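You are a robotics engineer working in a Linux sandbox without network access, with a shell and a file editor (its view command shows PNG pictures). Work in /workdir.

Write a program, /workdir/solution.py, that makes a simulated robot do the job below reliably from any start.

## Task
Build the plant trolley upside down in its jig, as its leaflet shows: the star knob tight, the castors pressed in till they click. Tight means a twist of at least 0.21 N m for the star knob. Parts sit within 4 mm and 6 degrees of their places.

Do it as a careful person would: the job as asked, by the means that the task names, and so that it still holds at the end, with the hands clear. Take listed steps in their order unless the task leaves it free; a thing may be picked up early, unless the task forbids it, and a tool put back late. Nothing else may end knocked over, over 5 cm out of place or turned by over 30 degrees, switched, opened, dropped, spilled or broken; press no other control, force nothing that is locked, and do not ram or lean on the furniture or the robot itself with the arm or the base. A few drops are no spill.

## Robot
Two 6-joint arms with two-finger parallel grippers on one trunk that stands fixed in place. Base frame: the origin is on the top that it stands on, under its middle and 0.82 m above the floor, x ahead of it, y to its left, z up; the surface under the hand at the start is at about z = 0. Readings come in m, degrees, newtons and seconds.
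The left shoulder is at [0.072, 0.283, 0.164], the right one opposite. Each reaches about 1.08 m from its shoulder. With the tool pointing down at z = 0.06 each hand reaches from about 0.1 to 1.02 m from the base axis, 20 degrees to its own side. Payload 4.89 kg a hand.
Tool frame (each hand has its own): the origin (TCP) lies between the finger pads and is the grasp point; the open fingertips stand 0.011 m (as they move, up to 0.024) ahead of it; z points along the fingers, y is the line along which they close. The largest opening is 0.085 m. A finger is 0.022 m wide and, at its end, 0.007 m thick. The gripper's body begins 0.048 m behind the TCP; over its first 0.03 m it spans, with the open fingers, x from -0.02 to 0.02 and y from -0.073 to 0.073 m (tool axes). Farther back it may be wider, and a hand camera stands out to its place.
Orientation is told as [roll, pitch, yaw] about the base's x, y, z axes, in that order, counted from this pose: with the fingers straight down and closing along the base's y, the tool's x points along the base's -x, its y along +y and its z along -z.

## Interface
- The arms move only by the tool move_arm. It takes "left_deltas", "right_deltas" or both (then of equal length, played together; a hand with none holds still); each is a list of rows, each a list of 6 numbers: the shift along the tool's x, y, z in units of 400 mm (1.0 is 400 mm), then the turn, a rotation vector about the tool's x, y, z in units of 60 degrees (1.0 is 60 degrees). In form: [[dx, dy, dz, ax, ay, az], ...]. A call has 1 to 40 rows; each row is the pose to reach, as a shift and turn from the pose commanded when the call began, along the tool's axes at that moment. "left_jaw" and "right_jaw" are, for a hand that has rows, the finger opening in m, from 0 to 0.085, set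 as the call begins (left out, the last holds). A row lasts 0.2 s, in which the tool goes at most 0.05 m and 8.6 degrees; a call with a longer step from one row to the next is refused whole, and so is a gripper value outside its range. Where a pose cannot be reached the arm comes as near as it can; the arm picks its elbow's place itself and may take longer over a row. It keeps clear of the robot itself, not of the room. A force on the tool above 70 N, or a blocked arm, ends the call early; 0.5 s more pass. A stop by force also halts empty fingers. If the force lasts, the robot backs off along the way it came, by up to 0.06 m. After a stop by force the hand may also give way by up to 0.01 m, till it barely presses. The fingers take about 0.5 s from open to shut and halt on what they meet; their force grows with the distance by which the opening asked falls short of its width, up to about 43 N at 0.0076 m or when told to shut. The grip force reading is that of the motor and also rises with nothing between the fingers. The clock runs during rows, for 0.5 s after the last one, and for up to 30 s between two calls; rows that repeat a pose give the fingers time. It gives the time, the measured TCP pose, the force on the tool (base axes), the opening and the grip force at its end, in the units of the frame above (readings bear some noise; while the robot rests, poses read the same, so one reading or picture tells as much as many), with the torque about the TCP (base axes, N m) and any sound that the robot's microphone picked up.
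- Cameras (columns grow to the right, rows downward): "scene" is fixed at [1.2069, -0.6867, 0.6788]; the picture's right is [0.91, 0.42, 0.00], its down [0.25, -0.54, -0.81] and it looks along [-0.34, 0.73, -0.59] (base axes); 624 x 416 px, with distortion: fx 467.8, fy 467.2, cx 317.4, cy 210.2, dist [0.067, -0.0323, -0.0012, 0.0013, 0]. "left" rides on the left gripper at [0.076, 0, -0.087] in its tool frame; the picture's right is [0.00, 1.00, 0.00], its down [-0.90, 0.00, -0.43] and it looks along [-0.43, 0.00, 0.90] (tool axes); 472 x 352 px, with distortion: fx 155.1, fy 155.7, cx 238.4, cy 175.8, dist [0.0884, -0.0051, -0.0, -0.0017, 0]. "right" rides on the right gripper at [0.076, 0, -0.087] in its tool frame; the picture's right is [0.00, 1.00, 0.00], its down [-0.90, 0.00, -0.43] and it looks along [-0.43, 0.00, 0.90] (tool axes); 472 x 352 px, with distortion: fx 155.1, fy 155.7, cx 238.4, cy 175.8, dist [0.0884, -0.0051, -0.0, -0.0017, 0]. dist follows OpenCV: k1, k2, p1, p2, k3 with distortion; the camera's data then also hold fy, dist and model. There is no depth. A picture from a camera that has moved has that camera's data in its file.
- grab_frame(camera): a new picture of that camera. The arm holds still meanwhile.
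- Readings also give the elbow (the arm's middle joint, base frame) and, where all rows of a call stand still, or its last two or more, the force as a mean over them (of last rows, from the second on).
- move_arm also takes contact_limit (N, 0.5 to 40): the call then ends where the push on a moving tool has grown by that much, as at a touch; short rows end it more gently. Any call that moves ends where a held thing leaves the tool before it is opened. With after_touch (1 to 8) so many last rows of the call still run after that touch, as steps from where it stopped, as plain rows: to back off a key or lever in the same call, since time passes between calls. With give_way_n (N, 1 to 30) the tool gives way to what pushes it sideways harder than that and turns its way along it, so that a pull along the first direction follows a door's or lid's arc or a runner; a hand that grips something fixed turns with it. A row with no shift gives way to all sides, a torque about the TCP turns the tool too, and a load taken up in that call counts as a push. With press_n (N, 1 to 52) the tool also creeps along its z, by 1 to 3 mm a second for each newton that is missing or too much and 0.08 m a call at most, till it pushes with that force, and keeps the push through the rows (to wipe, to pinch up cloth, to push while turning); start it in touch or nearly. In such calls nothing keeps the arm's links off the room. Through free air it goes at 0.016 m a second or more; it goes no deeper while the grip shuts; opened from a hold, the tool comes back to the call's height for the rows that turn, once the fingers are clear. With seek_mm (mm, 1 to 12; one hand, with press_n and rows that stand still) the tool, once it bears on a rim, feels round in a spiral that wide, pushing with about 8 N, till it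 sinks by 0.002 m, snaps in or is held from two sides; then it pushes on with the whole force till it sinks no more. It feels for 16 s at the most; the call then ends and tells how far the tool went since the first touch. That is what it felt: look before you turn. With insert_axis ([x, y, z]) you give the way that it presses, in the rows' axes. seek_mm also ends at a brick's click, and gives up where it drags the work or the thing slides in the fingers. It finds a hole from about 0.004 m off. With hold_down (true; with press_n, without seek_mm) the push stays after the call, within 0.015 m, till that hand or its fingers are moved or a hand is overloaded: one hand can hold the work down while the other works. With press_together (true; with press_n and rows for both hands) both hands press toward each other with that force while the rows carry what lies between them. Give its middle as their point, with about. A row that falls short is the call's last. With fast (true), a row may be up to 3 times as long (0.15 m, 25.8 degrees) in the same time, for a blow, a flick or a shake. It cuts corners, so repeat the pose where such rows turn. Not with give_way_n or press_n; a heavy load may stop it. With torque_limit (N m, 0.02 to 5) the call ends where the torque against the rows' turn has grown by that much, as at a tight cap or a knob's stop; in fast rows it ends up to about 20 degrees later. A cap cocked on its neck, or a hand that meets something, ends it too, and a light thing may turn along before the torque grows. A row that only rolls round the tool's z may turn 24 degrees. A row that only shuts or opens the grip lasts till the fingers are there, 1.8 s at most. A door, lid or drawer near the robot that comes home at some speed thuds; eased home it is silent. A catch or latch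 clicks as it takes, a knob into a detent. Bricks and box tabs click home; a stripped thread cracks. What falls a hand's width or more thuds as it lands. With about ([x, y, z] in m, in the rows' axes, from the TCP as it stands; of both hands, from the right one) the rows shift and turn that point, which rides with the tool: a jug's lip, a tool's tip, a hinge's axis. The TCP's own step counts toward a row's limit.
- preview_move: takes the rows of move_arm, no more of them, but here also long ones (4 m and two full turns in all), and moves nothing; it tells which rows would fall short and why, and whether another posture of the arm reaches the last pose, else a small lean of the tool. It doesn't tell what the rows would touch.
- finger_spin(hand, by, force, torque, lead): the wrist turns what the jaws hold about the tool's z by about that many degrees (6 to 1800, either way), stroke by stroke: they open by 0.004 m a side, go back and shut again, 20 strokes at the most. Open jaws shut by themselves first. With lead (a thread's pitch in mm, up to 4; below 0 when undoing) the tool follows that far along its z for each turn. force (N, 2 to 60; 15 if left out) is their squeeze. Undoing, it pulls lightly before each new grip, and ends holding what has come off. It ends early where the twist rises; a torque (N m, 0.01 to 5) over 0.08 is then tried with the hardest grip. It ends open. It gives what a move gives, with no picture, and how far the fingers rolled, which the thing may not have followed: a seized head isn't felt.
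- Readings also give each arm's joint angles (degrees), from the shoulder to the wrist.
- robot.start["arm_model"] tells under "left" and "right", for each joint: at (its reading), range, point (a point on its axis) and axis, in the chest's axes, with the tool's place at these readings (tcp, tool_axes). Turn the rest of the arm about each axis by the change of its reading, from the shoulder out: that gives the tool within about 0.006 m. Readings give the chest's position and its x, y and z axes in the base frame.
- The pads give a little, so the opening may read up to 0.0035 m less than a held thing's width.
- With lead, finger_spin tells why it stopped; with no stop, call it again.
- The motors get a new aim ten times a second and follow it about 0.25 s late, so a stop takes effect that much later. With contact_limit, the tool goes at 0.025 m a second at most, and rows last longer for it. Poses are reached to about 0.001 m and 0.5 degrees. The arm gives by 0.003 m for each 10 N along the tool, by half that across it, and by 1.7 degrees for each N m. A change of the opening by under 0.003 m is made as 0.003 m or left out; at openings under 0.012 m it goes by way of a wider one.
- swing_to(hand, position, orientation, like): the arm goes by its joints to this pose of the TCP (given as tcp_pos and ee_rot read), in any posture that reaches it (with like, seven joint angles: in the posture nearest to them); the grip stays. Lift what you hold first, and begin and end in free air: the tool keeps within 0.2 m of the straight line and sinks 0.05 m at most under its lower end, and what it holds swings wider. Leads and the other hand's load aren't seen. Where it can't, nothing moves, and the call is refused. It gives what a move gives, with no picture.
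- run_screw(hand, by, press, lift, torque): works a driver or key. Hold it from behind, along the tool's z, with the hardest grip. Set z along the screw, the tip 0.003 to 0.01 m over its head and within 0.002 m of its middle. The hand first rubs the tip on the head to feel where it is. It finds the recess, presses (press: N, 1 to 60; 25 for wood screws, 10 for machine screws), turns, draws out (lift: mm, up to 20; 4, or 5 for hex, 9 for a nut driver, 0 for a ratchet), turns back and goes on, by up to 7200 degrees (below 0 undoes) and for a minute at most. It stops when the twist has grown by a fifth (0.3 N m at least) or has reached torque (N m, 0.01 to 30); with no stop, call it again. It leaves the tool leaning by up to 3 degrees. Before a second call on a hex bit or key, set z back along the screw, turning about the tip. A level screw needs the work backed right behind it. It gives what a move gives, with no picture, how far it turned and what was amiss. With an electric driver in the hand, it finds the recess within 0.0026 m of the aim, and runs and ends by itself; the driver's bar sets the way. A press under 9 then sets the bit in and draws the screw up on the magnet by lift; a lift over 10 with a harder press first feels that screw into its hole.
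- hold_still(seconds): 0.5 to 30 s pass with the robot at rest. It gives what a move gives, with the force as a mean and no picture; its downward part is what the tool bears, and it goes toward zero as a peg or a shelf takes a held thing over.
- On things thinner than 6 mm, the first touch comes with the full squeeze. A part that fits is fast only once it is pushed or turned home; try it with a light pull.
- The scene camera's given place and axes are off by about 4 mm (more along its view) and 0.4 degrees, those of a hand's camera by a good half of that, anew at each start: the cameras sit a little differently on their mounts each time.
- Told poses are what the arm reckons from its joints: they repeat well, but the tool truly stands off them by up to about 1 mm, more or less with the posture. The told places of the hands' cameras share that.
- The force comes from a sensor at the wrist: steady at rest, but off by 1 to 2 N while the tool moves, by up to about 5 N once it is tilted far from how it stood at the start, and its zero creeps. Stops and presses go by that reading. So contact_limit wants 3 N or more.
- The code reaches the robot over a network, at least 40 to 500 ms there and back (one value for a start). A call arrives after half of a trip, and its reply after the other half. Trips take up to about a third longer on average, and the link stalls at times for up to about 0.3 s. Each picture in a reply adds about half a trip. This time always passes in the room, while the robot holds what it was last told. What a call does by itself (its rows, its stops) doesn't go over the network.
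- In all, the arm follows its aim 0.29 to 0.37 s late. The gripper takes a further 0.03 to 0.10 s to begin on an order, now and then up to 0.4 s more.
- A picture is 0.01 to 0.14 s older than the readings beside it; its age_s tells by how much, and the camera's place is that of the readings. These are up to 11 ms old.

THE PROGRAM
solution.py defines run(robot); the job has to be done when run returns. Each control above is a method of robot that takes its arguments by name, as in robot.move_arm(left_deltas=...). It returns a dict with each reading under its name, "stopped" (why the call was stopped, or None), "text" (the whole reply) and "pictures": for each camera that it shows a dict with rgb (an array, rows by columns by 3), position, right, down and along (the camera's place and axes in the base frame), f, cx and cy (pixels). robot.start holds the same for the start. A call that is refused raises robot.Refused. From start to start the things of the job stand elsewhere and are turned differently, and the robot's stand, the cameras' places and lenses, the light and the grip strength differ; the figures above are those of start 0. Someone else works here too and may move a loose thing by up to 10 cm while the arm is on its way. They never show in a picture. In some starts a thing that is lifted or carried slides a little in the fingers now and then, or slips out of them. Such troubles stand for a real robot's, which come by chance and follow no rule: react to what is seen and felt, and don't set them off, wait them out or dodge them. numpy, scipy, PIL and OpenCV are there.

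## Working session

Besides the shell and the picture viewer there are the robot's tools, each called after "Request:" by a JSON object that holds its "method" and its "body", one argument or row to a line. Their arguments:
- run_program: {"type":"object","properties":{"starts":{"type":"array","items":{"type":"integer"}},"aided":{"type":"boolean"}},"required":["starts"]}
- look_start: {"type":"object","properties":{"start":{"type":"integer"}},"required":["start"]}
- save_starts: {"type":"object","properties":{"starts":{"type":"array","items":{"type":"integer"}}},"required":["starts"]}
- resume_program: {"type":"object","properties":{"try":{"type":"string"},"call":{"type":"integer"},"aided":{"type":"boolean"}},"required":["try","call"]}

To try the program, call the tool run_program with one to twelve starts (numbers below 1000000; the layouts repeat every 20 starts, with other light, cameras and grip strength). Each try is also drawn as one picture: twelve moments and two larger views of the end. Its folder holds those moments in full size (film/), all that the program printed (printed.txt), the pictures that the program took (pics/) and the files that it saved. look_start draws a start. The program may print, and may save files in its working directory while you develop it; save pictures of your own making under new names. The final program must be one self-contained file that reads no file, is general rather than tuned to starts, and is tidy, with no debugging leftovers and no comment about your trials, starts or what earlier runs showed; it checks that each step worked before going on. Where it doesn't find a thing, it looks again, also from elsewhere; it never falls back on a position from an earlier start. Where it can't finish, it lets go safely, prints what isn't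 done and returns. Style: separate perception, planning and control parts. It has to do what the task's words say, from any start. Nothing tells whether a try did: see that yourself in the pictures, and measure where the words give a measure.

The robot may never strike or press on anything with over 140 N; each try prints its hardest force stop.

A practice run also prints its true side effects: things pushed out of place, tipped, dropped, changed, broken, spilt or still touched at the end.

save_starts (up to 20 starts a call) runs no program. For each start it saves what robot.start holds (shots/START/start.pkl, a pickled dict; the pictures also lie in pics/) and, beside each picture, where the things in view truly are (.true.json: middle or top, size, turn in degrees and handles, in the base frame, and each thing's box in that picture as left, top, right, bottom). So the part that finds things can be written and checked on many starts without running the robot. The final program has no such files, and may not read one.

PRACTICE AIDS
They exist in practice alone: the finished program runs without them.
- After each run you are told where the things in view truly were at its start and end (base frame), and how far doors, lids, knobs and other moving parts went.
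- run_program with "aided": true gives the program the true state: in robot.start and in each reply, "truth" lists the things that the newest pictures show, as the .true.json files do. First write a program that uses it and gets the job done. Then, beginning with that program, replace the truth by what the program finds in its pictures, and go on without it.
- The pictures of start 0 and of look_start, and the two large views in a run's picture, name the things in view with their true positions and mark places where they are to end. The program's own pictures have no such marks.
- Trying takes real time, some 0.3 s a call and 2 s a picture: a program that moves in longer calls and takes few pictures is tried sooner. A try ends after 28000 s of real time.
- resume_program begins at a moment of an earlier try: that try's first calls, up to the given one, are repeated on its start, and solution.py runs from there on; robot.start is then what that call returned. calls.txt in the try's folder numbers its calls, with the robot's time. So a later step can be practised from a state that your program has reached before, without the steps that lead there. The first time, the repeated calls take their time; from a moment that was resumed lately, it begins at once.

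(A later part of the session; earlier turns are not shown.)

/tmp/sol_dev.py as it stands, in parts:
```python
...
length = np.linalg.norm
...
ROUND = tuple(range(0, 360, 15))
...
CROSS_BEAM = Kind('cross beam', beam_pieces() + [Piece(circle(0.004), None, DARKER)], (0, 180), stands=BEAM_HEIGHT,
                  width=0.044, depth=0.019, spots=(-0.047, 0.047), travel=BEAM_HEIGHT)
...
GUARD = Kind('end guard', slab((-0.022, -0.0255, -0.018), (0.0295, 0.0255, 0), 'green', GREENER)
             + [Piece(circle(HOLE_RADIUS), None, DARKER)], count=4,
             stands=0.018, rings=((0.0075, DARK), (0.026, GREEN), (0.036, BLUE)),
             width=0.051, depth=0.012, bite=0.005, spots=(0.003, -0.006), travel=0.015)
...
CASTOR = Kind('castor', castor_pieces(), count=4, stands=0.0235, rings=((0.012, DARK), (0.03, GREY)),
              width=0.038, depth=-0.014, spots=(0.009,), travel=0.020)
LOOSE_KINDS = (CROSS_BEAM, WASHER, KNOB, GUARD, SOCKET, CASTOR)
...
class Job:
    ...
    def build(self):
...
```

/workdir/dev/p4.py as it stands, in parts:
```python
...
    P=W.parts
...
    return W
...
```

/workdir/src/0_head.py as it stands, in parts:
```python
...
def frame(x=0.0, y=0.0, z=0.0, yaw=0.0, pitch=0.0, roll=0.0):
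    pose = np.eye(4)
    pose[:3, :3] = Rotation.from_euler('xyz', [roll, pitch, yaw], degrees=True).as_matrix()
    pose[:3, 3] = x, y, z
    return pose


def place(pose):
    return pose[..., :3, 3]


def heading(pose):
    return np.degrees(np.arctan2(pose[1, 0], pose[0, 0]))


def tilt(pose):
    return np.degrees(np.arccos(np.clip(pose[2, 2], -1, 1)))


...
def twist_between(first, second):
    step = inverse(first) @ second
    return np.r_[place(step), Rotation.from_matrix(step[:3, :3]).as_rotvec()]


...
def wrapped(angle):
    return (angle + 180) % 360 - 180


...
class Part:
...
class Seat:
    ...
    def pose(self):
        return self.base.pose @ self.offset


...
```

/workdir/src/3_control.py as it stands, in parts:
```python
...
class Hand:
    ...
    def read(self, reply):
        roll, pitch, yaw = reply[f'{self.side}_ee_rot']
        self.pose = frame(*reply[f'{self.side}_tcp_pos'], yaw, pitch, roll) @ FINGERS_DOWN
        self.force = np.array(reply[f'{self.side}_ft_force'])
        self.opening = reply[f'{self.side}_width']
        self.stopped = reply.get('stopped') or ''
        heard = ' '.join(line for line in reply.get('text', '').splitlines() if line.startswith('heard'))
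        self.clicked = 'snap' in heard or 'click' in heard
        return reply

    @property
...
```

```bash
        self.install(Seat(WASHER, studded, frame(z=0.003)))
        self.install(Seat(KNOB, studded, frame(z=0.024)))
        ends = [(cross, 180), (studded, 0), (cross, 0), (studded, 180)]
        guards = [self.install(Seat(GUARD, beam, frame(yaw=yaw) @ frame(x=HOLE_PITCH, z=0.003))) for beam, yaw in ends]
        sockets = [self.install(Seat(SOCKET, guard, frame(z=0.006))) for guard in guards]
        for socket, (beam, _) in zip(sockets, ends):
            self.install(Seat(CASTOR, socket, frame(yaw=heading(beam.pose) - heading(socket.pose))))
        for hand in self.hands.values():
            self.park(hand)


def run(robot):
    Job(robot).build()
EOF
cat > dev/p4.py <<'EOF'
from lib import *
import time
def world(cx,cy):
    W=World(Part(BOARD,frame(0.855,0.09,0.012)),Part(LEAFLET,frame(cx+0.0965,cy,0,0,59)))
    P=W.parts
    P+=[Part(STUDDED_BEAM,frame(0.855,0.09,0.036,90),True),Part(CROSS_BEAM,frame(0.855,-0.125,0.036)),Part(WASHER,frame(0.95,0.2,0.027)),Part(KNOB,frame(0.76,0.2,0.033,90))]
    P+=[Part(GUARD,frame(x,y,0.03,a)) for x,y,a in[(0.82,-0.207,180),(0.82,-0.295,-90),(0.93,-0.207,90),(0.93,-0.295,180)]]
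    P+=[Part(SOCKET,frame(0.955,0.305+0.06*k,0.04)) for k in range(4)]+[Part(CASTOR,frame(x,y,0.0355,90)) for x in(0.755,0.84) for y in(0.34,0.455)]
    W.racks=[Box.around(p.pose,(-0.06,-0.02,-0.03),(0.06,0.02,0)) for p in W.loose(CASTOR)]+[Box.around(p.pose,(-0.025,-0.025,-0.03),(0.025,0.025,-0.0115)) for p in W.loose(SOCKET)]
    return W
def desc(pl,side,T,part):
    m=pl.margins(side,T[None],part.kind.width+0.018,part); z=T[:3,2]
    return '%s lean %2.0f az %4.0f cam %4.0f reach %3.0f roll %3.0f link %3.0f hand %2.0f'%(np.round(place(T),3),np.degrees(np.arccos(-z[2])),np.degrees(np.arctan2(z[1],z[0])),heading(T),m[0][0]*1e3,m[1][0],m[2][0]*1e3,m[3][0]*1e3)
if __name__=='__main__':
  st=pickle.load(open('/workdir/shots/0/start.pkl','rb'))
  for cx,cy in [(0.593,0.137),(0.58,0.046)][:int(sys.argv[1])]:
    W=world(cx,cy); pl=Planner(st,W); stud=W.parts[0]
    def inst(seat):
        t0=time.time(); parts=W.loose(seat.kind); t=pl.best_transfer(parts,seat.pose)
        if t is None:
            f,stop=pl.relay(parts,seat.pose); print('  relay',f.side,desc(pl,f.side,f.pick,f.part),'->',desc(pl,f.side,stop@frame(yaw=f.seat_turn)@f.grip,f.part)); f.part.pose=stop
            t=pl.best_transfer([f.part],seat.pose)
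        g=seat.pose@frame(yaw=t.seat_turn)
        print(seat.kind.name[:6],t.side[0],desc(pl,t.side,t.pick,t.part),'->',desc(pl,t.side,g@t.grip,t.part),'%.1f %.1fs'%(t.cost,time.time()-t0))
        t.part.pose=g; t.part.fitted=True; return t.part
    cross=inst(Seat(CROSS_BEAM,stud,frame(yaw=90))); cross.pose=stud.pose@frame(yaw=90)
    inst(Seat(WASHER,stud,frame(z=0.003))); inst(Seat(KNOB,stud,frame(z=0.024)))
    ends=[(cross,180),(stud,0),(cross,0),(stud,180)]
    gs=[inst(Seat(GUARD,b,frame(yaw=y)@frame(x=0.115,z=0.003))) for b,y in ends]
    ss=[inst(Seat(SOCKET,g,frame(z=0.006))) for g in gs]
    for s,(b,_) in zip(ss,ends): inst(Seat(CASTOR,s,frame(yaw=heading(b.pose)-heading(s.pose))))
EOF
sed -i 's/^BRD=.*/BRD=Part(BOARD,frame(0.855,0.09,0.012))/' dev/lib.py; cd dev; python3 p4.py 2
```

```text
cross  r [ 0.806 -0.125  0.04 ] lean  4 az    0 cam   -0 reach 124 roll   7 link 120 hand 12 -> [0.806 0.09  0.04 ] lean  4 az   -0 cam   -0 reach  21 roll  21 link  64 hand 15 1.6 0.1s
washer l [0.947 0.202 0.046] lean  8 az  -30 cam  -30 reach  30 roll  20 link  29 hand 40 -> [0.853 0.092 0.058] lean  8 az  -45 cam  -45 reach  82 roll  28 link  56 hand -0 2.6 0.1s
star k l [0.76  0.2   0.044] lean  0 az    0 cam -108 reach 176 roll  96 link  53 hand 28 -> [0.855 0.09  0.071] lean  0 az    0 cam -105 reach  44 roll  86 link  56 hand 14 0.3 0.1s
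  relay right [ 0.826 -0.207  0.039] lean  0 az    0 cam  180 reach 115 roll 169 link 187 hand 18 -> [ 0.754 -0.011  0.039] lean  0 az    0 cam -135 reach 105 roll 151 link  79 hand 35
end gu l [ 0.76  -0.005  0.042] lean 23 az -135 cam -135 reach  62 roll 116 link  46 hand 26 -> [0.956 0.09  0.051] lean 23 az   -0 cam   -0 reach  42 roll   7 link   8 hand 12 7.0 1.8s
  relay right [ 0.82  -0.298  0.039] lean  0 az    0 cam   90 reach 141 roll  86 link 240 hand 28 -> [0.75  0.007 0.039] lean  0 az    0 cam   90 reach  99 roll  63 link  76 hand 26
end gu l [0.75  0.007 0.039] lean  0 az    0 cam   90 reach 106 roll 106 link  46 hand 26 -> [0.855 0.208 0.048] lean  0 az    0 cam  -90 reach  86 roll  79 link  64 hand 13 0.8 3.6s
end gu r [ 0.93  -0.213  0.039] lean  0 az    0 cam   90 reach  16 roll  80 link 146 hand 46 -> [0.746 0.09  0.048] lean  0 az    0 cam  180 reach  54 roll 147 link  66 hand 12 1.2 0.1s
end gu r [ 0.924 -0.295  0.041] lean  8 az   -0 cam  180 reach  72 roll 174 link 212 hand 50 -> [ 0.855 -0.031  0.05 ] lean  8 az   90 cam  -90 reach  39 roll 100 link 149 hand 13 3.5 0.0s
socket l [0.95  0.426 0.059] lean 23 az  -15 cam  -15 reach 110 roll  20 link 128 hand  7 -> [0.966 0.092 0.064] lean 23 az  -30 cam  -30 reach  37 roll  14 link  15 hand  1 5.6 0.4s
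socket l [0.954 0.366 0.058] lean  4 az  -30 cam  -30 reach  29 roll  31 link  56 hand  6 -> [0.854 0.206 0.063] lean  4 az  -45 cam  -45 reach 100 roll  35 link  73 hand  0 1.5 0.5s
socket l [0.953 0.485 0.058] lean  4 az  -15 cam  -15 reach  29 roll  23 link  53 hand  6 -> [0.739 0.091 0.063] lean  4 az  -45 cam  -45 reach 169 roll  25 link  55 hand  0 1.6 0.4s
socket l [0.952 0.307 0.058] lean  8 az  -30 cam  -30 reach  41 roll  27 link  76 hand  6 -> [ 0.853 -0.023  0.063] lean  8 az  -45 cam  -45 reach  33 roll  20 link  30 hand  1 2.4 0.1s
castor l [0.755 0.472 0.075] lean 20 az  -90 cam  -90 reach 194 roll 108 link 175 hand 10 -> [0.953 0.09  0.084] lean 20 az   -0 cam   -0 reach  30 roll   8 link  23 hand 24 5.1 0.1s
castor l [0.84  0.464 0.072] lean  0 az    0 cam  -90 reach 123 roll  98 link 176 hand 20 -> [0.855 0.214 0.082] lean  0 az    0 cam  -90 reach  81 roll  80 link  83 hand 22 0.2 0.1s
castor l [0.84  0.349 0.072] lean  0 az    0 cam   90 reach 121 roll  80 link 122 hand  9 -> [0.731 0.09  0.082] lean  0 az    0 cam  180 reach 154 roll 159 link  74 hand 22 0.6 0.1s
castor l [0.755 0.354 0.074] lean 12 az  -90 cam  -90 reach 208 roll  95 link  99 hand 20 -> [ 0.855 -0.011  0.084] lean 12 az  -90 cam  -90 reach  23 roll  68 link  37 hand 24 2.5 0.0s
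cross  r [ 0.805 -0.125  0.041] lean  8 az    0 cam   -0 reach 142 roll   7 link  95 hand 12 -> [0.805 0.09  0.041] lean  8 az   -0 cam   -0 reach  37 roll  22 link  17 hand 15 2.9 0.0s
washer l [0.947 0.202 0.046] lean  8 az  -30 cam  -30 reach  30 roll  20 link  55 hand 40 -> [0.853 0.092 0.058] lean  8 az  -45 cam  -45 reach  82 roll  28 link  72 hand -0 2.2 0.1s
star k l [0.76  0.2   0.044] lean  0 az    0 cam -108 reach 176 roll  96 link  93 hand 28 -> [0.855 0.09  0.071] lean  0 az    0 cam -105 reach  44 roll  86 link  66 hand 14 0.2 0.1s
  relay right [ 0.817 -0.207  0.039] lean  0 az    0 cam  180 reach 124 roll 169 link 147 hand 18 -> [ 0.748 -0.017  0.039] lean  0 az    0 cam -135 reach 113 roll 151 link  69 hand 41
end gu l [ 0.759 -0.006  0.042] lean 20 az -135 cam -135 reach  66 roll 115 link  53 hand 27 -> [0.957 0.09  0.051] lean 20 az   -0 cam   -0 reach  31 roll   8 link  27 hand 12 5.0 3.0s
  relay right [ 0.82  -0.298  0.039] lean  0 az    0 cam   90 reach 141 roll  86 link 184 hand 28 -> [ 0.75  -0.018  0.039] lean  0 az    0 cam   90 reach 112 roll  64 link  70 hand 26
end gu l [ 0.75  -0.009  0.039] lean  0 az    0 cam   90 reach  98 roll 107 link  50 hand 26 -> [0.855 0.199 0.048] lean  0 az    0 cam  -90 reach  84 roll  79 link 109 hand 13 0.7 3.5s
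end gu r [ 0.93  -0.204  0.039] lean  0 az    0 cam   90 reach  14 roll  80 link  64 hand 50 -> [0.737 0.09  0.048] lean  0 az    0 cam  180 reach  61 roll 147 link  42 hand 12 1.3 0.1s
end gu r [ 0.924 -0.295  0.041] lean  8 az   -0 cam  180 reach  72 roll 174 link 142 hand 50 -> [ 0.855 -0.031  0.05 ] lean  8 az   90 cam  -90 reach  39 roll 100 link 100 hand 13 3.5 0.0s
socket l [0.951 0.426 0.059] lean 20 az  -15 cam  -15 reach  98 roll  20 link 139 hand  6 -> [0.966 0.092 0.064] lean 20 az  -30 cam  -30 reach  26 roll  14 link  49 hand  1 4.1 0.4s
socket l [0.954 0.486 0.058] lean  4 az  -30 cam  -30 reach  27 roll  39 link  95 hand  6 -> [0.854 0.206 0.063] lean  4 az  -45 cam  -45 reach 100 roll  35 link 122 hand  0 1.5 0.5s
socket l [0.954 0.366 0.058] lean  4 az  -30 cam  -30 reach  29 roll  31 link  65 hand  6 -> [0.739 0.091 0.063] lean  4 az  -45 cam  -45 reach 169 roll  25 link  63 hand  0 1.5 0.4s
socket l [0.952 0.307 0.058] lean  8 az  -30 cam  -30 reach  41 roll  27 link  74 hand  6 -> [ 0.853 -0.023  0.063] lean  8 az  -45 cam  -45 reach  33 roll  20 link  33 hand  1 2.4 0.1s
castor l [0.755 0.472 0.075] lean 20 az  -90 cam  -90 reach 194 roll 108 link 255 hand 10 -> [0.953 0.09  0.084] lean 20 az   -0 cam   -0 reach  30 roll   8 link  40 hand 24 4.7 0.1s
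castor l [0.84  0.464 0.072] lean  0 az    0 cam  -90 reach 123 roll  98 link 194 hand 20 -> [0.855 0.214 0.082] lean  0 az    0 cam  -90 reach  81 roll  80 link 129 hand 22 0.2 0.1s
castor l [0.84  0.349 0.072] lean  0 az    0 cam   90 reach 121 roll  80 link 185 hand  9 -> [0.731 0.09  0.082] lean  0 az    0 cam  180 reach 154 roll 159 link  80 hand 22 0.6 0.1s
castor l [0.755 0.354 0.074] lean 12 az  -90 cam  -90 reach 208 roll  95 link 154 hand 20 -> [ 0.855 -0.011  0.084] lean 12 az  -90 cam  -90 reach  23 roll  68 link  40 hand 24 2.4 0.0s
```

```bash
cd /workdir; cat > dev/tail.py <<'EOF'


# ---------------- DEV ONLY ----------------
import pickle, time, traceback, sys
np.set_printoptions(precision=1, suppress=True, linewidth=200)
ORACLE = True
LOG = []
NAMES = {'cross beam': 'cross beam', 'washer': 'wide washer', 'star knob': 'star knob', 'end guard': 'end guard', 'socket': 'castor socket', 'castor': 'twin castor'}
def true_pose(kind, t):
    c = np.array(t['centre'], float); T = frame(c[0], c[1], t['foot_top_z'][1], t['yaw'])
    if kind is GUARD: T = T @ frame(x=-0.00375)
    if kind is CASTOR: T = frame(c[0], c[1], t['foot_top_z'][1] - 0.047, t['yaw']) @ frame(x=-0.014)
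    return T
class Rec:
    def __init__(s, r): s.r = r; s.start = r.start; s.n = 0; s.truth = []; s.seen = []; s.t = 0; s.last = None; s.calls = open('trace.txt', 'w')
    def __getattr__(s, name):
        def call(**kw):
            o = getattr(s.r, name)(**kw); s.n += 1; s.t = o['time']; s.last = o
            if name == 'grab_frame': s.truth = o.get('truth', []); s.seen += s.truth
            side = kw.get('hand') or kw.get('camera') or ('left' if 'left_deltas' in kw else 'right')
            if side == 'scene': side = 'left'
            extra = [l[:170] for l in o['text'].split('\n') if l and not l.startswith(('left_', 'right_', 'chest', 'time', 'left joints', 'right joints', 'truth')) and 'as much as was asked' not in l]
            k = {a: (len(b) if 'deltas' in a else round(b, 4) if isinstance(b, float) else b) for a, b in kw.items() if a != 'insert_axis'}
            h = JOB.hands[side] if JOB else None
            print(s.n, '%.1f' % s.t, name, k, o[side + '_tcp_pos'], o[side + '_ee_rot'], 'F', o[side + '_ft_force'], 'T', o[side + '_torque'], 'w', o[side + '_width'], 'j7', o[side + '_joint angles'][6], extra or '', file=s.calls, flush=True)
            odd = [e for e in extra if not any(w in e for w in ('force on the tool changed', 'sank and bears', 'strokes', 'camera', 'picture'))]
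            if odd and name != 'grab_frame': say('   !', name, odd)
            return o
        return call
JOB = None
def say(*a):
    print('[%d %.0f]' % (JOB.robot.n, JOB.robot.t), *a, flush=True)
def mm(v): return np.round(np.asarray(v) * 1000, 1)
def nearest_truth(kind, pose):
    ts = [t for t in JOB.robot.truth if t['name'] == NAMES.get(kind.name)]
    return min(ts, key=lambda t: length(place(true_pose(kind, t)) - place(pose)), default=None)
def vs_truth(kind, pose):
    t = nearest_truth(kind, pose)
    if t is None: return 'no truth'
    T = true_pose(kind, t)
    return 'true-est %s dyaw %.0f tilt %s' % (mm(place(T) - place(pose)), 0 if kind.turns is ROUND else (heading(T) - heading(pose) + 180 / len(kind.turns)) % (360 / len(kind.turns)) - 180 / len(kind.turns), t['tilt'])
def wrap(cls, name):
    def deco(f):
        old = getattr(cls, name); setattr(cls, name, lambda self, *a, **k: f(old, self, *a, **k))
    return deco
def dump_part(p): return (p.kind.name, p.pose.copy(), p.fitted)
@wrap(Hand, 'picture')
def _(old, self):
    pic = old(self); w = JOB.world; fr = sys._getframe(3)
    loc = fr.f_locals; part = loc.get('part'); seat = loc.get('seat')
    d = dict(pic); d['rgb'] = cv2.imencode('.png', np.asarray(pic['rgb']))[1]
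    LOG.append(dict(n=JOB.robot.n, side=self.side, pic=d, tool=self.pose.copy(), opening=self.opening, tag=fr.f_code.co_name, mount=JOB.mounts[self.side].copy(),
                    load=(w.parts.index(self.load.part), self.load.hold.copy()) if self.load else None, truth=JOB.robot.truth, parts=[dump_part(p) for p in w.parts],
                    part=w.parts.index(part) if part in w.parts else None, seat=(w.parts.index(seat.base), seat.offset) if seat else None, board=w.board.pose.copy(), leaflet=w.leaflet.pose.copy()))
    return pic
@wrap(Job, 'take_stock')
def _(old, self, views):
    old(self, views)
    say('stock', [(p.kind.name, np.round(place(p.pose)[:2], 3).tolist(), round(heading(p.pose))) for p in self.world.parts])
    if ORACLE and self.robot.seen:
        self.world.parts[:] = [Part(CROSS_BEAM, frame(0.855, 0.09, 0.036, 90))]
        for kind in LOOSE_KINDS:
            for t in self.robot.seen[::-1] + self.robot.start['truth']:
                if t['name'] == NAMES[kind.name] and all(length(place(p.pose) - place(true_pose(kind, t))) > 0.02 for p in self.world.parts):
                    self.world.parts.append(Part(kind, true_pose(kind, t)))
@wrap(Job, 'survey')
def _(old, self):
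    r = old(self); say('floor', mm(self.world.floor), 'board', mm(place(self.world.board.pose)), 'leaflet', mm(place(self.world.leaflet.pose)), round(heading(self.world.leaflet.pose), 1)); return r
_cal = calibrate
def calibrate(views, marks):
    r = _cal(views, marks); say('mount', mm(r[0][:3]), np.round(np.degrees(r[0][3:]), 2).tolist(), r[1:]); return r
@wrap(Job, 'sight')
def _(old, self, view, part, *a, **k):
    before = part.pose.copy(); ok = old(self, view, part, *a, **k)
    say('sight', part.kind.name, ok, 'moved', mm(place(part.pose) - place(before)), '%.1f' % wrapped(heading(part.pose) - heading(before)), vs_truth(part.kind, part.pose))
    t = nearest_truth(part.kind, before)
    if ORACLE and t and t['tilt'] < 5 and (not ok or length((place(true_pose(part.kind, t)) - place(part.pose))[:2]) > 0.004) and length(place(true_pose(part.kind, t)) - place(before)) < 0.006:
        part.pose = before; say('  ORACLE kept'); return True
    return ok
@wrap(Job, 'inspect')
def _(old, self, hand, view):
    before = hand.load.hold.copy(); r = old(self, hand, view); part = hand.load.part
    say('held', part.kind.name, 'shift', mm(place(hand.load.hold) - place(before)), 'turn', np.degrees(twist_between(before, hand.load.hold)[3:]), vs_truth(part.kind, part.pose), 'own tilt %.1f' % tilt(part.pose)); return r
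@wrap(Job, 'hover')
def _(old, self, hand, goal):
    old(self, hand, goal); say('hover miss', mm(place(hand.pose) - place(goal)), np.degrees(twist_between(goal, hand.pose)[3:]), 'lean %.0f' % (180 - tilt(goal)))
@wrap(Job, 'lower')
def _(old, self, hand, goal, *a):
    try: return old(self, hand, goal, *a)
    finally: say('lowered', mm(place(hand.pose) - place(goal)))
@wrap(Job, 'pick')
def _(old, self, tr):
    say('== pick', tr.part.kind.name, tr.side, mm(place(tr.part.pose))); h = old(self, tr); say('gripped w', h.opening); return h
@wrap(Hand, 'press')
def _(old, self, *a):
    z = self.height; r = old(self, *a); say('press', r, 'F', self.force, 'sank', mm(z - self.height)); return r
def run(robot):
    global JOB
    rec = Rec(robot); JOB = Job(rec); t0 = time.time()
    try: JOB.build()
    except Exception:
        traceback.print_exc(file=sys.stdout)
        for cam in ('left', 'right', 'scene'):
            rec.grab_frame(camera=cam)
        say('truth', [(t['name'], t['centre'], t['yaw'], t['tilt']) for t in rec.truth])
    finally:
        pickle.dump(LOG, open('log.pkl', 'wb')); say('real %.0f s' % (time.time() - t0))
EOF
cat > build.sh <<'EOF'
#!/bin/bash
# ./build.sh [tail files...]
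cd /workdir; cat src/[0-9]_*.py "$@" > solution.py; python3 -m py_compile solution.py && wc -l solution.py
EOF
chmod +x build.sh; ./build.sh dev/tail.py
```

```text
1366 solution.py
```

Request:
{"method": "run_program", "body": {
  "starts": [19],
  "aided": true
}}

```text
start 19: the program crashed; ended at 6 s after 4 calls; force stops 0; side effects: none; picture: runs/011_start19/film.png
truly, at the start (base frame, m): cross beam middle [0.855, -0.125, 0.024], turned 180.0 degrees; wide washer middle [0.95, 0.2, 0.026], turned 90.0 degrees; end guard middle [0.926, -0.295, 0.021], turned 180.0 degrees; castor socket middle [0.955, 0.305, 0.027], turned 90.0 degrees; end guard middle [0.93, -0.204, 0.021], turned 90.0 degrees; castor socket middle [0.955, 0.365, 0.027], turned 90.0 degrees; end guard middle [0.82, -0.299, 0.021], turned -90.0 degrees; castor socket middle [0.955, 0.425, 0.027], turned 90.0 degrees; end guard middle [0.816, -0.207, 0.021], turned 180.0 degrees; castor socket middle [0.955, 0.485, 0.027], turned 90.0 degrees; star knob middle [0.76, 0.2, 0.023], turned 90.0 degrees; twin castor middle [0.755, 0.354, 0.049], turned 90.0 degrees; twin castor middle [0.755, 0.469, 0.049], turned 90.0 degrees; twin castor middle [0.84, 0.354, 0.049], turned 90.0 degrees; twin castor middle [0.84, 0.469, 0.049], turned 90.0 degrees; trolley leaflet middle [0.593, 0.137, 0.133], turned 91.0 degrees
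truly, at the end (base frame, m): cross beam middle [0.855, -0.125, 0.024], turned 180.0 degrees; wide washer middle [0.95, 0.2, 0.026], turned 90.0 degrees; end guard middle [0.926, -0.295, 0.021], turned 180.0 degrees; castor socket middle [0.955, 0.305, 0.027], turned 90.0 degrees; end guard middle [0.93, -0.204, 0.021], turned 90.0 degrees; castor socket middle [0.955, 0.365, 0.027], turned 90.0 degrees; end guard middle [0.82, -0.299, 0.021], turned -90.0 degrees; castor socket middle [0.955, 0.425, 0.027], turned 90.0 degrees; end guard middle [0.816, -0.207, 0.021], turned 180.0 degrees; castor socket middle [0.955, 0.485, 0.027], turned 90.0 degrees; star knob middle [0.76, 0.2, 0.023], turned 90.0 degrees; twin castor middle [0.755, 0.354, 0.049], turned 90.0 degrees; twin castor middle [0.755, 0.469, 0.049], turned 90.0 degrees; twin castor middle [0.84, 0.354, 0.049], turned 90.0 degrees; twin castor middle [0.84, 0.469, 0.049], turned 90.0 degrees; studded beam middle [0.855, 0.09, 0.03], turned 90.0 degrees
                              ~^^^^^^^^
KeyError: 'time'
[4 6] real 5 s
Traceback (most recent call last):
  File "solution.py", line 1359, in run
    try: JOB.build()
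         ~~~~~~~~~^^
  File "solution.py", line 1241, in build
    studded = self.survey()
  File "solution.py", line 1303, in <lambda>
    old = getattr(cls, name); setattr(cls, name, lambda self, *a, **k: f(old, self, *a, **k))
                                                                       ~^^^^^^^^^^^^^^^^^^^^
  File "solution.py", line 1327, in _
    r = old(self); say('floor', mm(self.world.floor), 'board', mm(place(self.world.board.pose)), 'leaflet', mm(place(self.world.leaflet.pose)), round(heading(self.world.leaflet.pose), 1)); return r
  File "solution.py", line 1077, in survey
    views = [self.overview(along) for along in (-0.28, 0.0, 0.28)]
             ~~~~~~~~~~~~~^^^^^^^
  File "solution.py", line 1063, in overview
    return side, self.look(self.hands[side])
                 ~~~~~~~~~^^^^^^^^^^^^^^^^^^
  File "solution.py", line 1029, in look
    view = View(hand.picture(), self.mounts[hand.side], [(hand.pose, gripper_pieces(hand.opening))])
                ~~~~~~~~~~~~^^
  File "solution.py", line 1303, in <lambda>
    old = getattr(cls, name); setattr(cls, name, lambda self, *a, **k: f(old, self, *a, **k))
                                                                       ~^^^^^^^^^^^^^^^^^^^^
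  File "solution.py", line 1308, in _
    pic = old(self); w = JOB.world; fr = sys._getframe(3)
  File "solution.py", line 991, in picture
    return self.read(self.robot.grab_frame(camera=self.side))['pictures'][self.side]
                     ~~~~~~~~~~~~~~~~~~~~~^^^^^^^^^^^^^^^^^^
  File "solution.py", line 1277, in call
    o = getattr(s.r, name)(**kw); s.n += 1; s.t = o['time']; s.last = o
                                                  ~^^^^^^^^
KeyError: 'time'

During handling of the above exception, another exception occurred:

Traceback (most recent call last):
  File "solution.py", line 1363, in run
    rec.grab_frame(camera=cam)
    ~~~~~~~~~~~~~~^^^^^^^^^^^^
  File "solution.py", line 1277, in call
    o = getattr(s.r, name)(**kw); s.n += 1; s.t = o['time']; s.last = o
                                                  ~^^^^^^^^
KeyError: 'time'
```

```bash
cd /workdir; python3 - <<'EOF'
p=open('src/3_control.py').read()
p=p.replace("return self.read(self.robot.grab_frame(camera=self.side))['pictures'][self.side]","return self.robot.grab_frame(camera=self.side)['pictures'][self.side]")
p=p.replace("        return reply\n","")
open('src/3_control.py','w').write(p)
t=open('dev/tail.py').read()
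t=t.replace("""s.n += 1; s.t = o['time']; s.last = o
            if name == 'grab_frame': s.truth = o.get('truth', []); s.seen += s.truth
""","""s.n += 1
            if name == 'grab_frame':
                s.truth = o.get('truth', []); s.seen += s.truth; print(s.n, name, kw, file=s.calls); return o
            s.t = o['time']; s.last = o
""").replace("NAMES = {","NAMES = {'studded beam': 'studded beam', ")
open('dev/tail.py','w').write(t)
EOF
./build.sh dev/tail.py
```

```text
1367 solution.py
```

Request:
{"method": "run_program", "body": {
  "starts": [19],
  "aided": true
}}

```text
start 19: the program ran to its end; ended at 744 s after 328 calls; force stops 0; side effects: none; picture: runs/012_start19/film.png
truly, at the start (base frame, m): cross beam middle [0.855, -0.125, 0.024], turned 180.0 degrees; wide washer middle [0.95, 0.2, 0.026], turned 90.0 degrees; end guard middle [0.926, -0.295, 0.021], turned 180.0 degrees; castor socket middle [0.955, 0.305, 0.027], turned 90.0 degrees; end guard middle [0.93, -0.204, 0.021], turned 90.0 degrees; castor socket middle [0.955, 0.365, 0.027], turned 90.0 degrees; end guard middle [0.82, -0.299, 0.021], turned -90.0 degrees; castor socket middle [0.955, 0.425, 0.027], turned 90.0 degrees; end guard middle [0.816, -0.207, 0.021], turned 180.0 degrees; castor socket middle [0.955, 0.485, 0.027], turned 90.0 degrees; star knob middle [0.76, 0.2, 0.023], turned 90.0 degrees; twin castor middle [0.755, 0.354, 0.049], turned 90.0 degrees; twin castor middle [0.755, 0.469, 0.049], turned 90.0 degrees; twin castor middle [0.84, 0.354, 0.049], turned 90.0 degrees; twin castor middle [0.84, 0.469, 0.049], turned 90.0 degrees; trolley leaflet middle [0.593, 0.137, 0.133], turned 91.0 degrees
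truly, at the end (base frame, m): cross beam middle [0.855, 0.089, 0.024], turned -180.0 degrees; wide washer middle [0.855, 0.089, 0.037], turned 66.0 degrees; end guard middle [0.854, -0.031, 0.03], turned -90.0 degrees; castor socket middle [0.854, -0.027, 0.032], turned 73.0 degrees; end guard middle [0.735, 0.088, 0.03], turned -180.0 degrees; castor socket middle [0.855, 0.205, 0.032], turned 73.0 degrees; end guard middle [0.855, 0.209, 0.03], turned 90.0 degrees; castor socket middle [0.97, 0.089, 0.032], turned 76.0 degrees; end guard middle [0.974, 0.089, 0.03], turned 0.0 degrees; castor socket middle [0.739, 0.088, 0.032], turned 58.0 degrees; star knob middle [0.855, 0.089, 0.049], turned 61.0 degrees; twin castor middle [0.854, -0.014, 0.059], turned 91.0 degrees; twin castor middle [0.958, 0.089, 0.059], turned 180.0 degrees; twin castor middle [0.726, 0.089, 0.059], turned -180.0 degrees; twin castor middle [0.855, 0.218, 0.059], turned 91.0 degrees; shelf pin middle [0.667, -0.415, 0.005], turned 31.0 degrees
truly, parts that move: island left top drawer slides from 0 (shut) to 351 (open) mm: 0 at the start, 0 to 0 on the way, 0 at the end; island right top drawer slides from 0 (shut) to 351 (open) mm: 0 at the start, 0 to 0 on the way, 0 at the end
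 618]    ! move_arm ['the left tool went since the first touch: [-0.0009, 0.0028, -0.0175]']
[249 618] lowered [-1.4  2.2  1.7]
[255 624]    ! move_arm ['heard: snap']
[255 624] press True F [-0.5 -0.5 23. ] sank 2.3
[260 630] sight castor True moved [-0.9  0.2  0. ] 0.0 true-est [1.6 2.2 0.6] dyaw -1 tilt 0
[260 630] == pick castor left [840.9 454.8  35.4]
[263 639] sight castor True moved [-0.4  0.6  0. ] 2.1 true-est [-0.4 -1.4  0.6] dyaw -2 tilt 2
[267 647] gripped w 0.0384
[269 650] held castor shift [ 0.7 -0.4  0. ] turn [-0.  0.  0.] true-est [-0.3 -0.1  0.7] dyaw 2 tilt 1 own tilt 0.2
[269 650] sight socket True moved [-0.6  0.1  0. ] -0.0 true-est [-0.1  2.1  0.6] dyaw 0 tilt 0
[271 652] hover miss [ 0.3  0.  -0.1] [-0.1 -0.3 -0.1] lean 0
[272 655] lowered [0.7 0.2 1.7]
[278 661]    ! move_arm ['heard: snap']
[278 661] press True F [-0.6 -0.8 28.9] sank 1.4
[283 666] sight castor True moved [1.1 0.5 0. ] -0.1 true-est [-0.7 -0.4  0.6] dyaw 2 tilt 0
[283 666] == pick castor left [840.6 340.4  35.4]
[286 673] sight castor True moved [0.7 0.1 0. ] 1.1 true-est [-1.3 -1.5  0.6] dyaw -0 tilt 2
[290 680] gripped w 0.0381
[292 685] held castor shift [-0.  -0.5  0. ] turn [0. 0. 0.] true-est [1.3 1.1 0.7] dyaw -1 tilt 2 own tilt 0.3
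[292 685] sight socket True moved [ 0. -0.  0.] 0.0 true-est [-0.9  2.   0.6] dyaw 0 tilt 0
[294 688] hover miss [ 0.6  0.2 -0.1] [-0.1  0.2 -0.4] lean 0
[296 695]    ! move_arm ['the left tool went since the first touch: [-0.0028, 0.0006, -0.0178]']
[296 695] lowered [-2.2  0.7  1.9]
[301 700]    ! move_arm ['heard: snap']
[301 700] press True F [-0.7  1.5 25.5] sank 1.8
[306 705] sight castor True moved [-1.8 -0.8  0. ] -0.4 true-est [0.9 3.  0.6] dyaw 1 tilt 0
[306 705] == pick castor left [755.6 341.   35.4]
[308 709] sight castor True moved [-0.7 -0.7  0. ] -0.7 true-est [ 0.1 -0.3  0.6] dyaw 1 tilt 2
[312 716] gripped w 0.0384
[314 720] held castor shift [0. 0. 0.] turn [ 0. -0. -0.] true-est [-0.1 -0.4  1.2] dyaw 1 tilt 3 own tilt 0.3
[314 720] sight socket True moved [-2.5 -0.5  0. ] -0.0 true-est [-0.6  1.8  0.6] dyaw 0 tilt 0
[316 723] hover miss [ 0.2 -0.1  0.3] [-0.2  0.1 -0. ] lean 12
[318 731]    ! move_arm ['the left tool went since the first touch: [-0.0016, 0.0012, -0.0173]']
[318 731] lowered [-1.2  1.2  2. ]
[322 735]    ! move_arm ['heard: snap']
[322 735] press True F [-0.9 -0.2 17.5] sank 2.3
[327 741] sight castor True moved [0.1 0.9 0. ] 0.7 true-est [-0.4 -1.1  0.6] dyaw 0 tilt 0
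[328 744] real 1178 s
```

```bash
cd /workdir; head -120 runs/012_start19/printed.txt | cut -c1-200 | sed 's/move_arm //; s/the left tool went since the first touch//'
```

```text
[8 13] stock [('cross beam', [0.854, 0.087], 90), ('washer', [0.948, 0.196], 0), ('end guard', [0.817, -0.21], 180), ('end guard', [0.817, -0.298], -90), ('end guard', [0.927, -0.21], 90), ('end guard
[17 46] mount [ 0.1  1.9 -5.7] [-0.12, -0.02, 0.04] (11, 0.02626223426459262)
[24 62] mount [2.2 1.5 4. ] [-0.03, 0.09, 0.13] (14, 0.08665253045737133)
[24 62] floor 11.4 board [855.3  90.4  11.4] leaflet [710.2 142.7  -0. ] 1.0
[24 62] == pick cross beam right [ 856.1 -125.8   35.4]
[27 72] sight cross beam True moved [-0.6  1.2  0. ] 0.2 true-est [-0.5 -0.4  0.6] dyaw 0 tilt 0
[31 80] gripped w 0.044
[33 82] held cross beam shift [ 0.4 -0.3  0.2] turn [-0.   0.1  0.1] true-est [-0.  -0.6  1.6] dyaw -0 tilt 0 own tilt 0.2
[33 82] sight studded beam True moved [-0.6  1.5  0. ] -0.1 true-est [ 0.2 -0.1 11.6] dyaw 0 tilt 0
[35 84] hover miss [-0.3 -0.5 -0.1] [-0.1  0.1  0.2] lean 4
[36 87] lowered [ 0.2 -0.5 -0. ]
[40 91] sight cross beam True moved [ 0.1 -0.3  0. ] -0.5 true-est [-0.9 -0.8  0.6] dyaw -0 tilt 0
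[40 91] == pick washer left [950.8 198.3  26.4]
[44 103] sight washer True moved [-0.1 -0.1  0. ] 0.1 true-est [-0.6  1.8  0.6] dyaw 0 tilt 0
[48 110] gripped w 0.028
[50 111] held washer shift [-0.8  0.2 -0. ] turn [ 0.  0. -0.] true-est [-0.1  0.9  0.8] dyaw 0 tilt 0 own tilt 0.2
[50 111] sight studded beam True moved [-0.  -2.9  0. ] 0.2 true-est [-0.8  1.8 11.6] dyaw -0 tilt 0
[52 114] hover miss [-0.  -0.5 -0.1] [ 0.2 -0.1  0.2] lean 8
[54 120]    ! [': [0.0, 0.0005, -0.009]']
[54 120] lowered [-0.1  0.1  1.5]
[58 123] sight washer True moved [ 0.5 -0.5  0. ] 0.1 true-est [-1.2  1.3  0.6] dyaw 0 tilt 0
[58 123] == pick star knob left [760.4 198.2  32.4]
[60 127] sight star knob True moved [-0.1 -0.1  0. ] 1.8 true-est [-0.3  1.8  0.6] dyaw -0 tilt 0
[64 133] gripped w 0.0328
[66 135] held star knob shift [0. 0. 0.] turn [0. 0. 0.] true-est [0.1 1.6 1. ] dyaw -18 tilt 0 own tilt 0.0
[66 135] sight studded beam True moved [ 0.6 -0.5  0. ] -0.1 true-est [-0.4  2.3 11.6] dyaw 0 tilt 0
[68 138] hover miss [-0.1  0.  -0.3] [ 0.  -0.1 -0.2] lean 0
[70 147]    ! [': [-0.0014, 0.0009, 0.0]']
[71 213]    ! finger_spin ['fingers rolled: 1120.0']
[72 278]    ! finger_spin ['fingers rolled: 900.0']
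[73 304]    ! finger_spin ['fingers rolled: 133.0', 'stopped: the twist at the wrist rose to the torque asked for']
[77 311] sight star knob False moved [0. 0. 0.] 0.0 true-est [-0.4  3.3  0.6] dyaw -34 tilt 0
[77 311]   ORACLE kept
[77 311] == pick end guard right [ 820.5 -206.9   29.4]
[80 317] sight end guard True moved [-0.1 -0.   0. ] 0.0 true-est [-0.7 -0.1  0.6] dyaw 0 tilt 0
[84 323] gripped w 0.0509
[88 331] == pick end guard left [775.7  11.1  29.4]
[91 336] sight end guard True moved [-0.2 -1.4  0. ] 0.1 true-est [-0.9  0.9  0.6] dyaw 0 tilt 0
[95 343] gripped w 0.0512
[98 352] held end guard shift [0.3 1.  0.1] turn [ 0.   0.1 -0.2] true-est [ 0.3  1.4 -0. ] dyaw -0 tilt 0 own tilt 0.3
[98 352] sight cross beam True moved [ 1.3 -1.4  0. ] 1.3 true-est [-1.2  0.5  0.6] dyaw 0 tilt 0
[100 355] hover miss [-0.1 -0.3  0.7] [0.1 0.  0.2] lean 20
[102 361]    ! [': [0.0023, 0.0005, -0.0137]', 'the left forearm leant on something, up to 27 N']
[102 361] lowered [ 6.3 -0.1  1.5]
[103 362]    ! ['the left forearm leant on something, up to 17 N']
[108 368] sight end guard True moved [2.6 0.1 0. ] -0.3 true-est [0.2 1.1 0.6] dyaw -0 tilt 0
[108 368] == pick end guard right [ 820.2 -294.4   29.4]
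[112 382] sight end guard True moved [ 0.1 -0.4  0. ] -0.0 true-est [-0.3 -0.4  0.6] dyaw 0 tilt 0
[116 390] gripped w 0.0509
[120 398] == pick end guard left [775.5  10.9  29.4]
[123 404] sight end guard True moved [ 0.9 -1.8  0. ] 0.1 true-est [-0.1  1.6  0.6] dyaw 0 tilt 0
[127 411] gripped w 0.0509
[129 416] held end guard shift [ 2.5 -0.1  0.1] turn [-0.  -0.3  0. ] true-est [-0.4  1.9  1. ] dyaw 0 tilt 0 own tilt 0.1
[129 416] sight studded beam True moved [0.1 2.3 0. ] 0.4 no truth
[131 419] hover miss [-0.3 -0.5 -0.9] [ 0.  -0.1  0.1] lean 0
[132 421] lowered [ 0.2  3.6 -0. ]
[137 426] sight end guard True moved [0.4 0.5 0. ] 0.2 true-est [-0.1  1.7  0.6] dyaw 0 tilt 0
[137 426] == pick end guard right [ 929.5 -208.3   29.4]
[140 433] sight end guard True moved [1. 1. 0.] -0.8 true-est [-0.5 -0.4  0.6] dyaw 0 tilt 0
[144 440] gripped w 0.0512
[146 443] held end guard shift [0. 0. 0.] turn [ 0. -0. -0.] true-est [-0.5 -0.3  0.4] dyaw 0 tilt 0 own tilt 0.2
[146 443] sight cross beam True moved [-0.4  1.1  0. ] 0.0 true-est [-0.8 -0.6  0.6] dyaw 0 tilt 0
[148 446] hover miss [ 0.4 -0.2 -0.3] [ 0.1  0.  -0.4] lean 0
[150 452]    ! ['the right tool went since the first touch: [0.0001, -0.0014, -0.0148]']
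[150 452] lowered [-3.7 -1.4  0.1]
[155 457] sight end guard True moved [ 0.2 -0.4  0. ] -0.0 true-est [-0.7 -1.1  0.6] dyaw 0 tilt 0
[155 457] == pick end guard right [ 929.7 -294.5   29.4]
[157 461] sight end guard True moved [ 0.6 -0.4  0. ] 0.7 true-est [-0.6 -0.1  0.6] dyaw -0 tilt 0
[161 468] gripped w 0.0509
[163 471] held end guard shift [0. 0. 0.] turn [ 0. -0. -0.] true-est [-0.1 -0.3  0.8] dyaw -0 tilt 0 own tilt 0.4
[163 471] sight studded beam True moved [0.4 1.2 0. ] -0.1 true-est [-0.9 -1.3 11.6] dyaw -0 tilt 0
[165 474] hover miss [0.4 0.5 0.2] [-0.1  0.   0.1] lean 8
[167 482]    ! ['the right tool went since the first touch: [-0.0023, -0.0014, -0.0149]']
[167 482] lowered [-1.6 -4.7 -0.1]
[172 487] sight end guard True moved [-0.2  0.6  0. ] 0.0 true-est [-0.5 -1.3  0.6] dyaw -0 tilt 0
[172 487] == pick socket left [955.6 423.4  39.4]
[176 498] sight socket True moved [ 0.1 -0.1  0. ] -0.1 true-est [-0.7  1.6  0.6] dyaw 0 tilt 0
[180 504] gripped w 0.0221
[182 507] held socket shift [0. 0. 0.] turn [ 0. -0.  0.] true-est [-0.4  0.1  0.4] dyaw 0 tilt 0 own tilt 0.1
[182 507] sight end guard True moved [-0.1  0.2  0. ] 0.1 true-est [-0.7  0.9  0.6] dyaw -0 tilt 0
[184 510] hover miss [ 0.1  0.3 -0.4] [ 0.2  0.2 -0.1] lean 23
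[186 518]    ! [': [-0.0039, 0.0004, -0.0156]']
[186 518] lowered [-3.3  0.1  1.3]
[190 521] sight socket True moved [-3.1 -1.1  0. ] 0.0 true-est [-0.1  1.9  0.6] dyaw 0 tilt 0
[190 521] == pick socket left [955.7 363.5  39.4]
[192 524] sight socket True moved [ 0.2 -0.6  0. ] 0.0 true-est [-0.9  2.2  0.6] dyaw 0 tilt 0
[196 531] gripped w 0.0227
[198 533] held socket shift [0.7 0.1 0. ] turn [ 0. -0. -0.] true-est [-1.8  1.5  0.6] dyaw 0 tilt 0 own tilt 0.1
[198 533] sight end guard True moved [-0.6  0.   0. ] -0.3 true-est [-0.5  1.6  0.6] dyaw -0 tilt 0
[200 535] hover miss [-0.1  0.   0.6] [ 0.1 -0.  -0.2] lean 4
[201 538] lowered [0.8 0.1 3.5]
[205 541] sight socket True moved [0.3 0.2 0. ] -0.1 true-est [-0.7  2.1  0.6] dyaw 0 tilt 0
[205 541] == pick socket left [955.4 483.2  39.4]
[207 544] sight socket True moved [ 0.8 -0.5  0. ] -0.1 true-est [-1.2  1.3  0.6] dyaw 0 tilt 0
[211 551] gripped w 0.0227
[213 555] held socket shift [0. 0. 0.] turn [ 0.  0. -0.] true-est [-0.5  1.6  0.8] dyaw 0 tilt 0 own tilt 0.2
[213 555] sight end guard True moved [-0.5 -1.9  0. ] 0.2 true-est [-0.2  1.8  0.6] dyaw 0 tilt 0
[215 557] hover miss [0.3 0.1 0.3] [0.2 0.1 0.2] lean 4
[216 560] lowered [0.2 0.  1.3]
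[220 563] sight socket True moved [-0.3 -0.5  0. ] 0.0 true-est [-0.9  2.   0.6] dyaw 0 tilt 0
[220 563] == pick socket left [955.4 303.3  39.4]
[222 566] sight socket True moved [ 0.4 -0.3  0. ] 0.1 true-est [-0.9  1.   0.6] dyaw 0 tilt 0
[226 572] gripped w 0.0227
[228 575] held socket shift [0.7 0.2 0. ] turn [ 0. -0. -0.] true-est [-1.9  1.3  1. ] dyaw 0 tilt 0 own tilt 0.2
[228 575] sight end guard True moved [ 0.3 -2.1  0. ] 0.2 true-est [-0.8  1.8  0.6] dyaw -1 tilt 0
[230 578] hover miss [ 0.   0.3 -0. ] [-0.1  0.1 -0.3] lean 8
[231 580] lowered [ 0.2 -0.6  3.8]
[235 584] sight socket True moved [-0.2 -0.4  0. ] -0.1 true-est [-1.1  1.2  0.6] dyaw 0 tilt 0
[235 584] == pick castor left [755.5 455.3  35.4]
[237 588] sight castor False moved [0. 0. 0.] 0.0 true-est [-0.5 -0.3  0.6] dyaw -1 tilt 2
[237 588]   ORACLE kept
[241 596] gripped w 0.0381
[245 607] held castor shift [-1.  -0.1 -0.1] turn [-0. -0. -0.] true-est [ 1.9 -0.   1.2] dyaw -1 tilt 2 own tilt 0.2
[245 607] sight socket True moved [0.1 0.5 0. ] -0.0 true-est [-0.3  1.4  0.6] dyaw 0 tilt 0
[247 610] hover miss [-1.  -0.4  0.1] [-0.  -0.   0.1] lean 20
[249 618]    ! [': [-0.0009, 0.0028, -0.0175]']
[249 618] lowered [-1.4  2.2  1.7]
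[255 624]    ! ['heard: snap']
[255 624] press True F [-0.5 -0.5 23. ] sank 2.3
[260 630] sight castor True moved [-0.9  0.2  0. ] 0.0 true-est [1.6 2.2 0.6] dyaw -1 tilt 0
```

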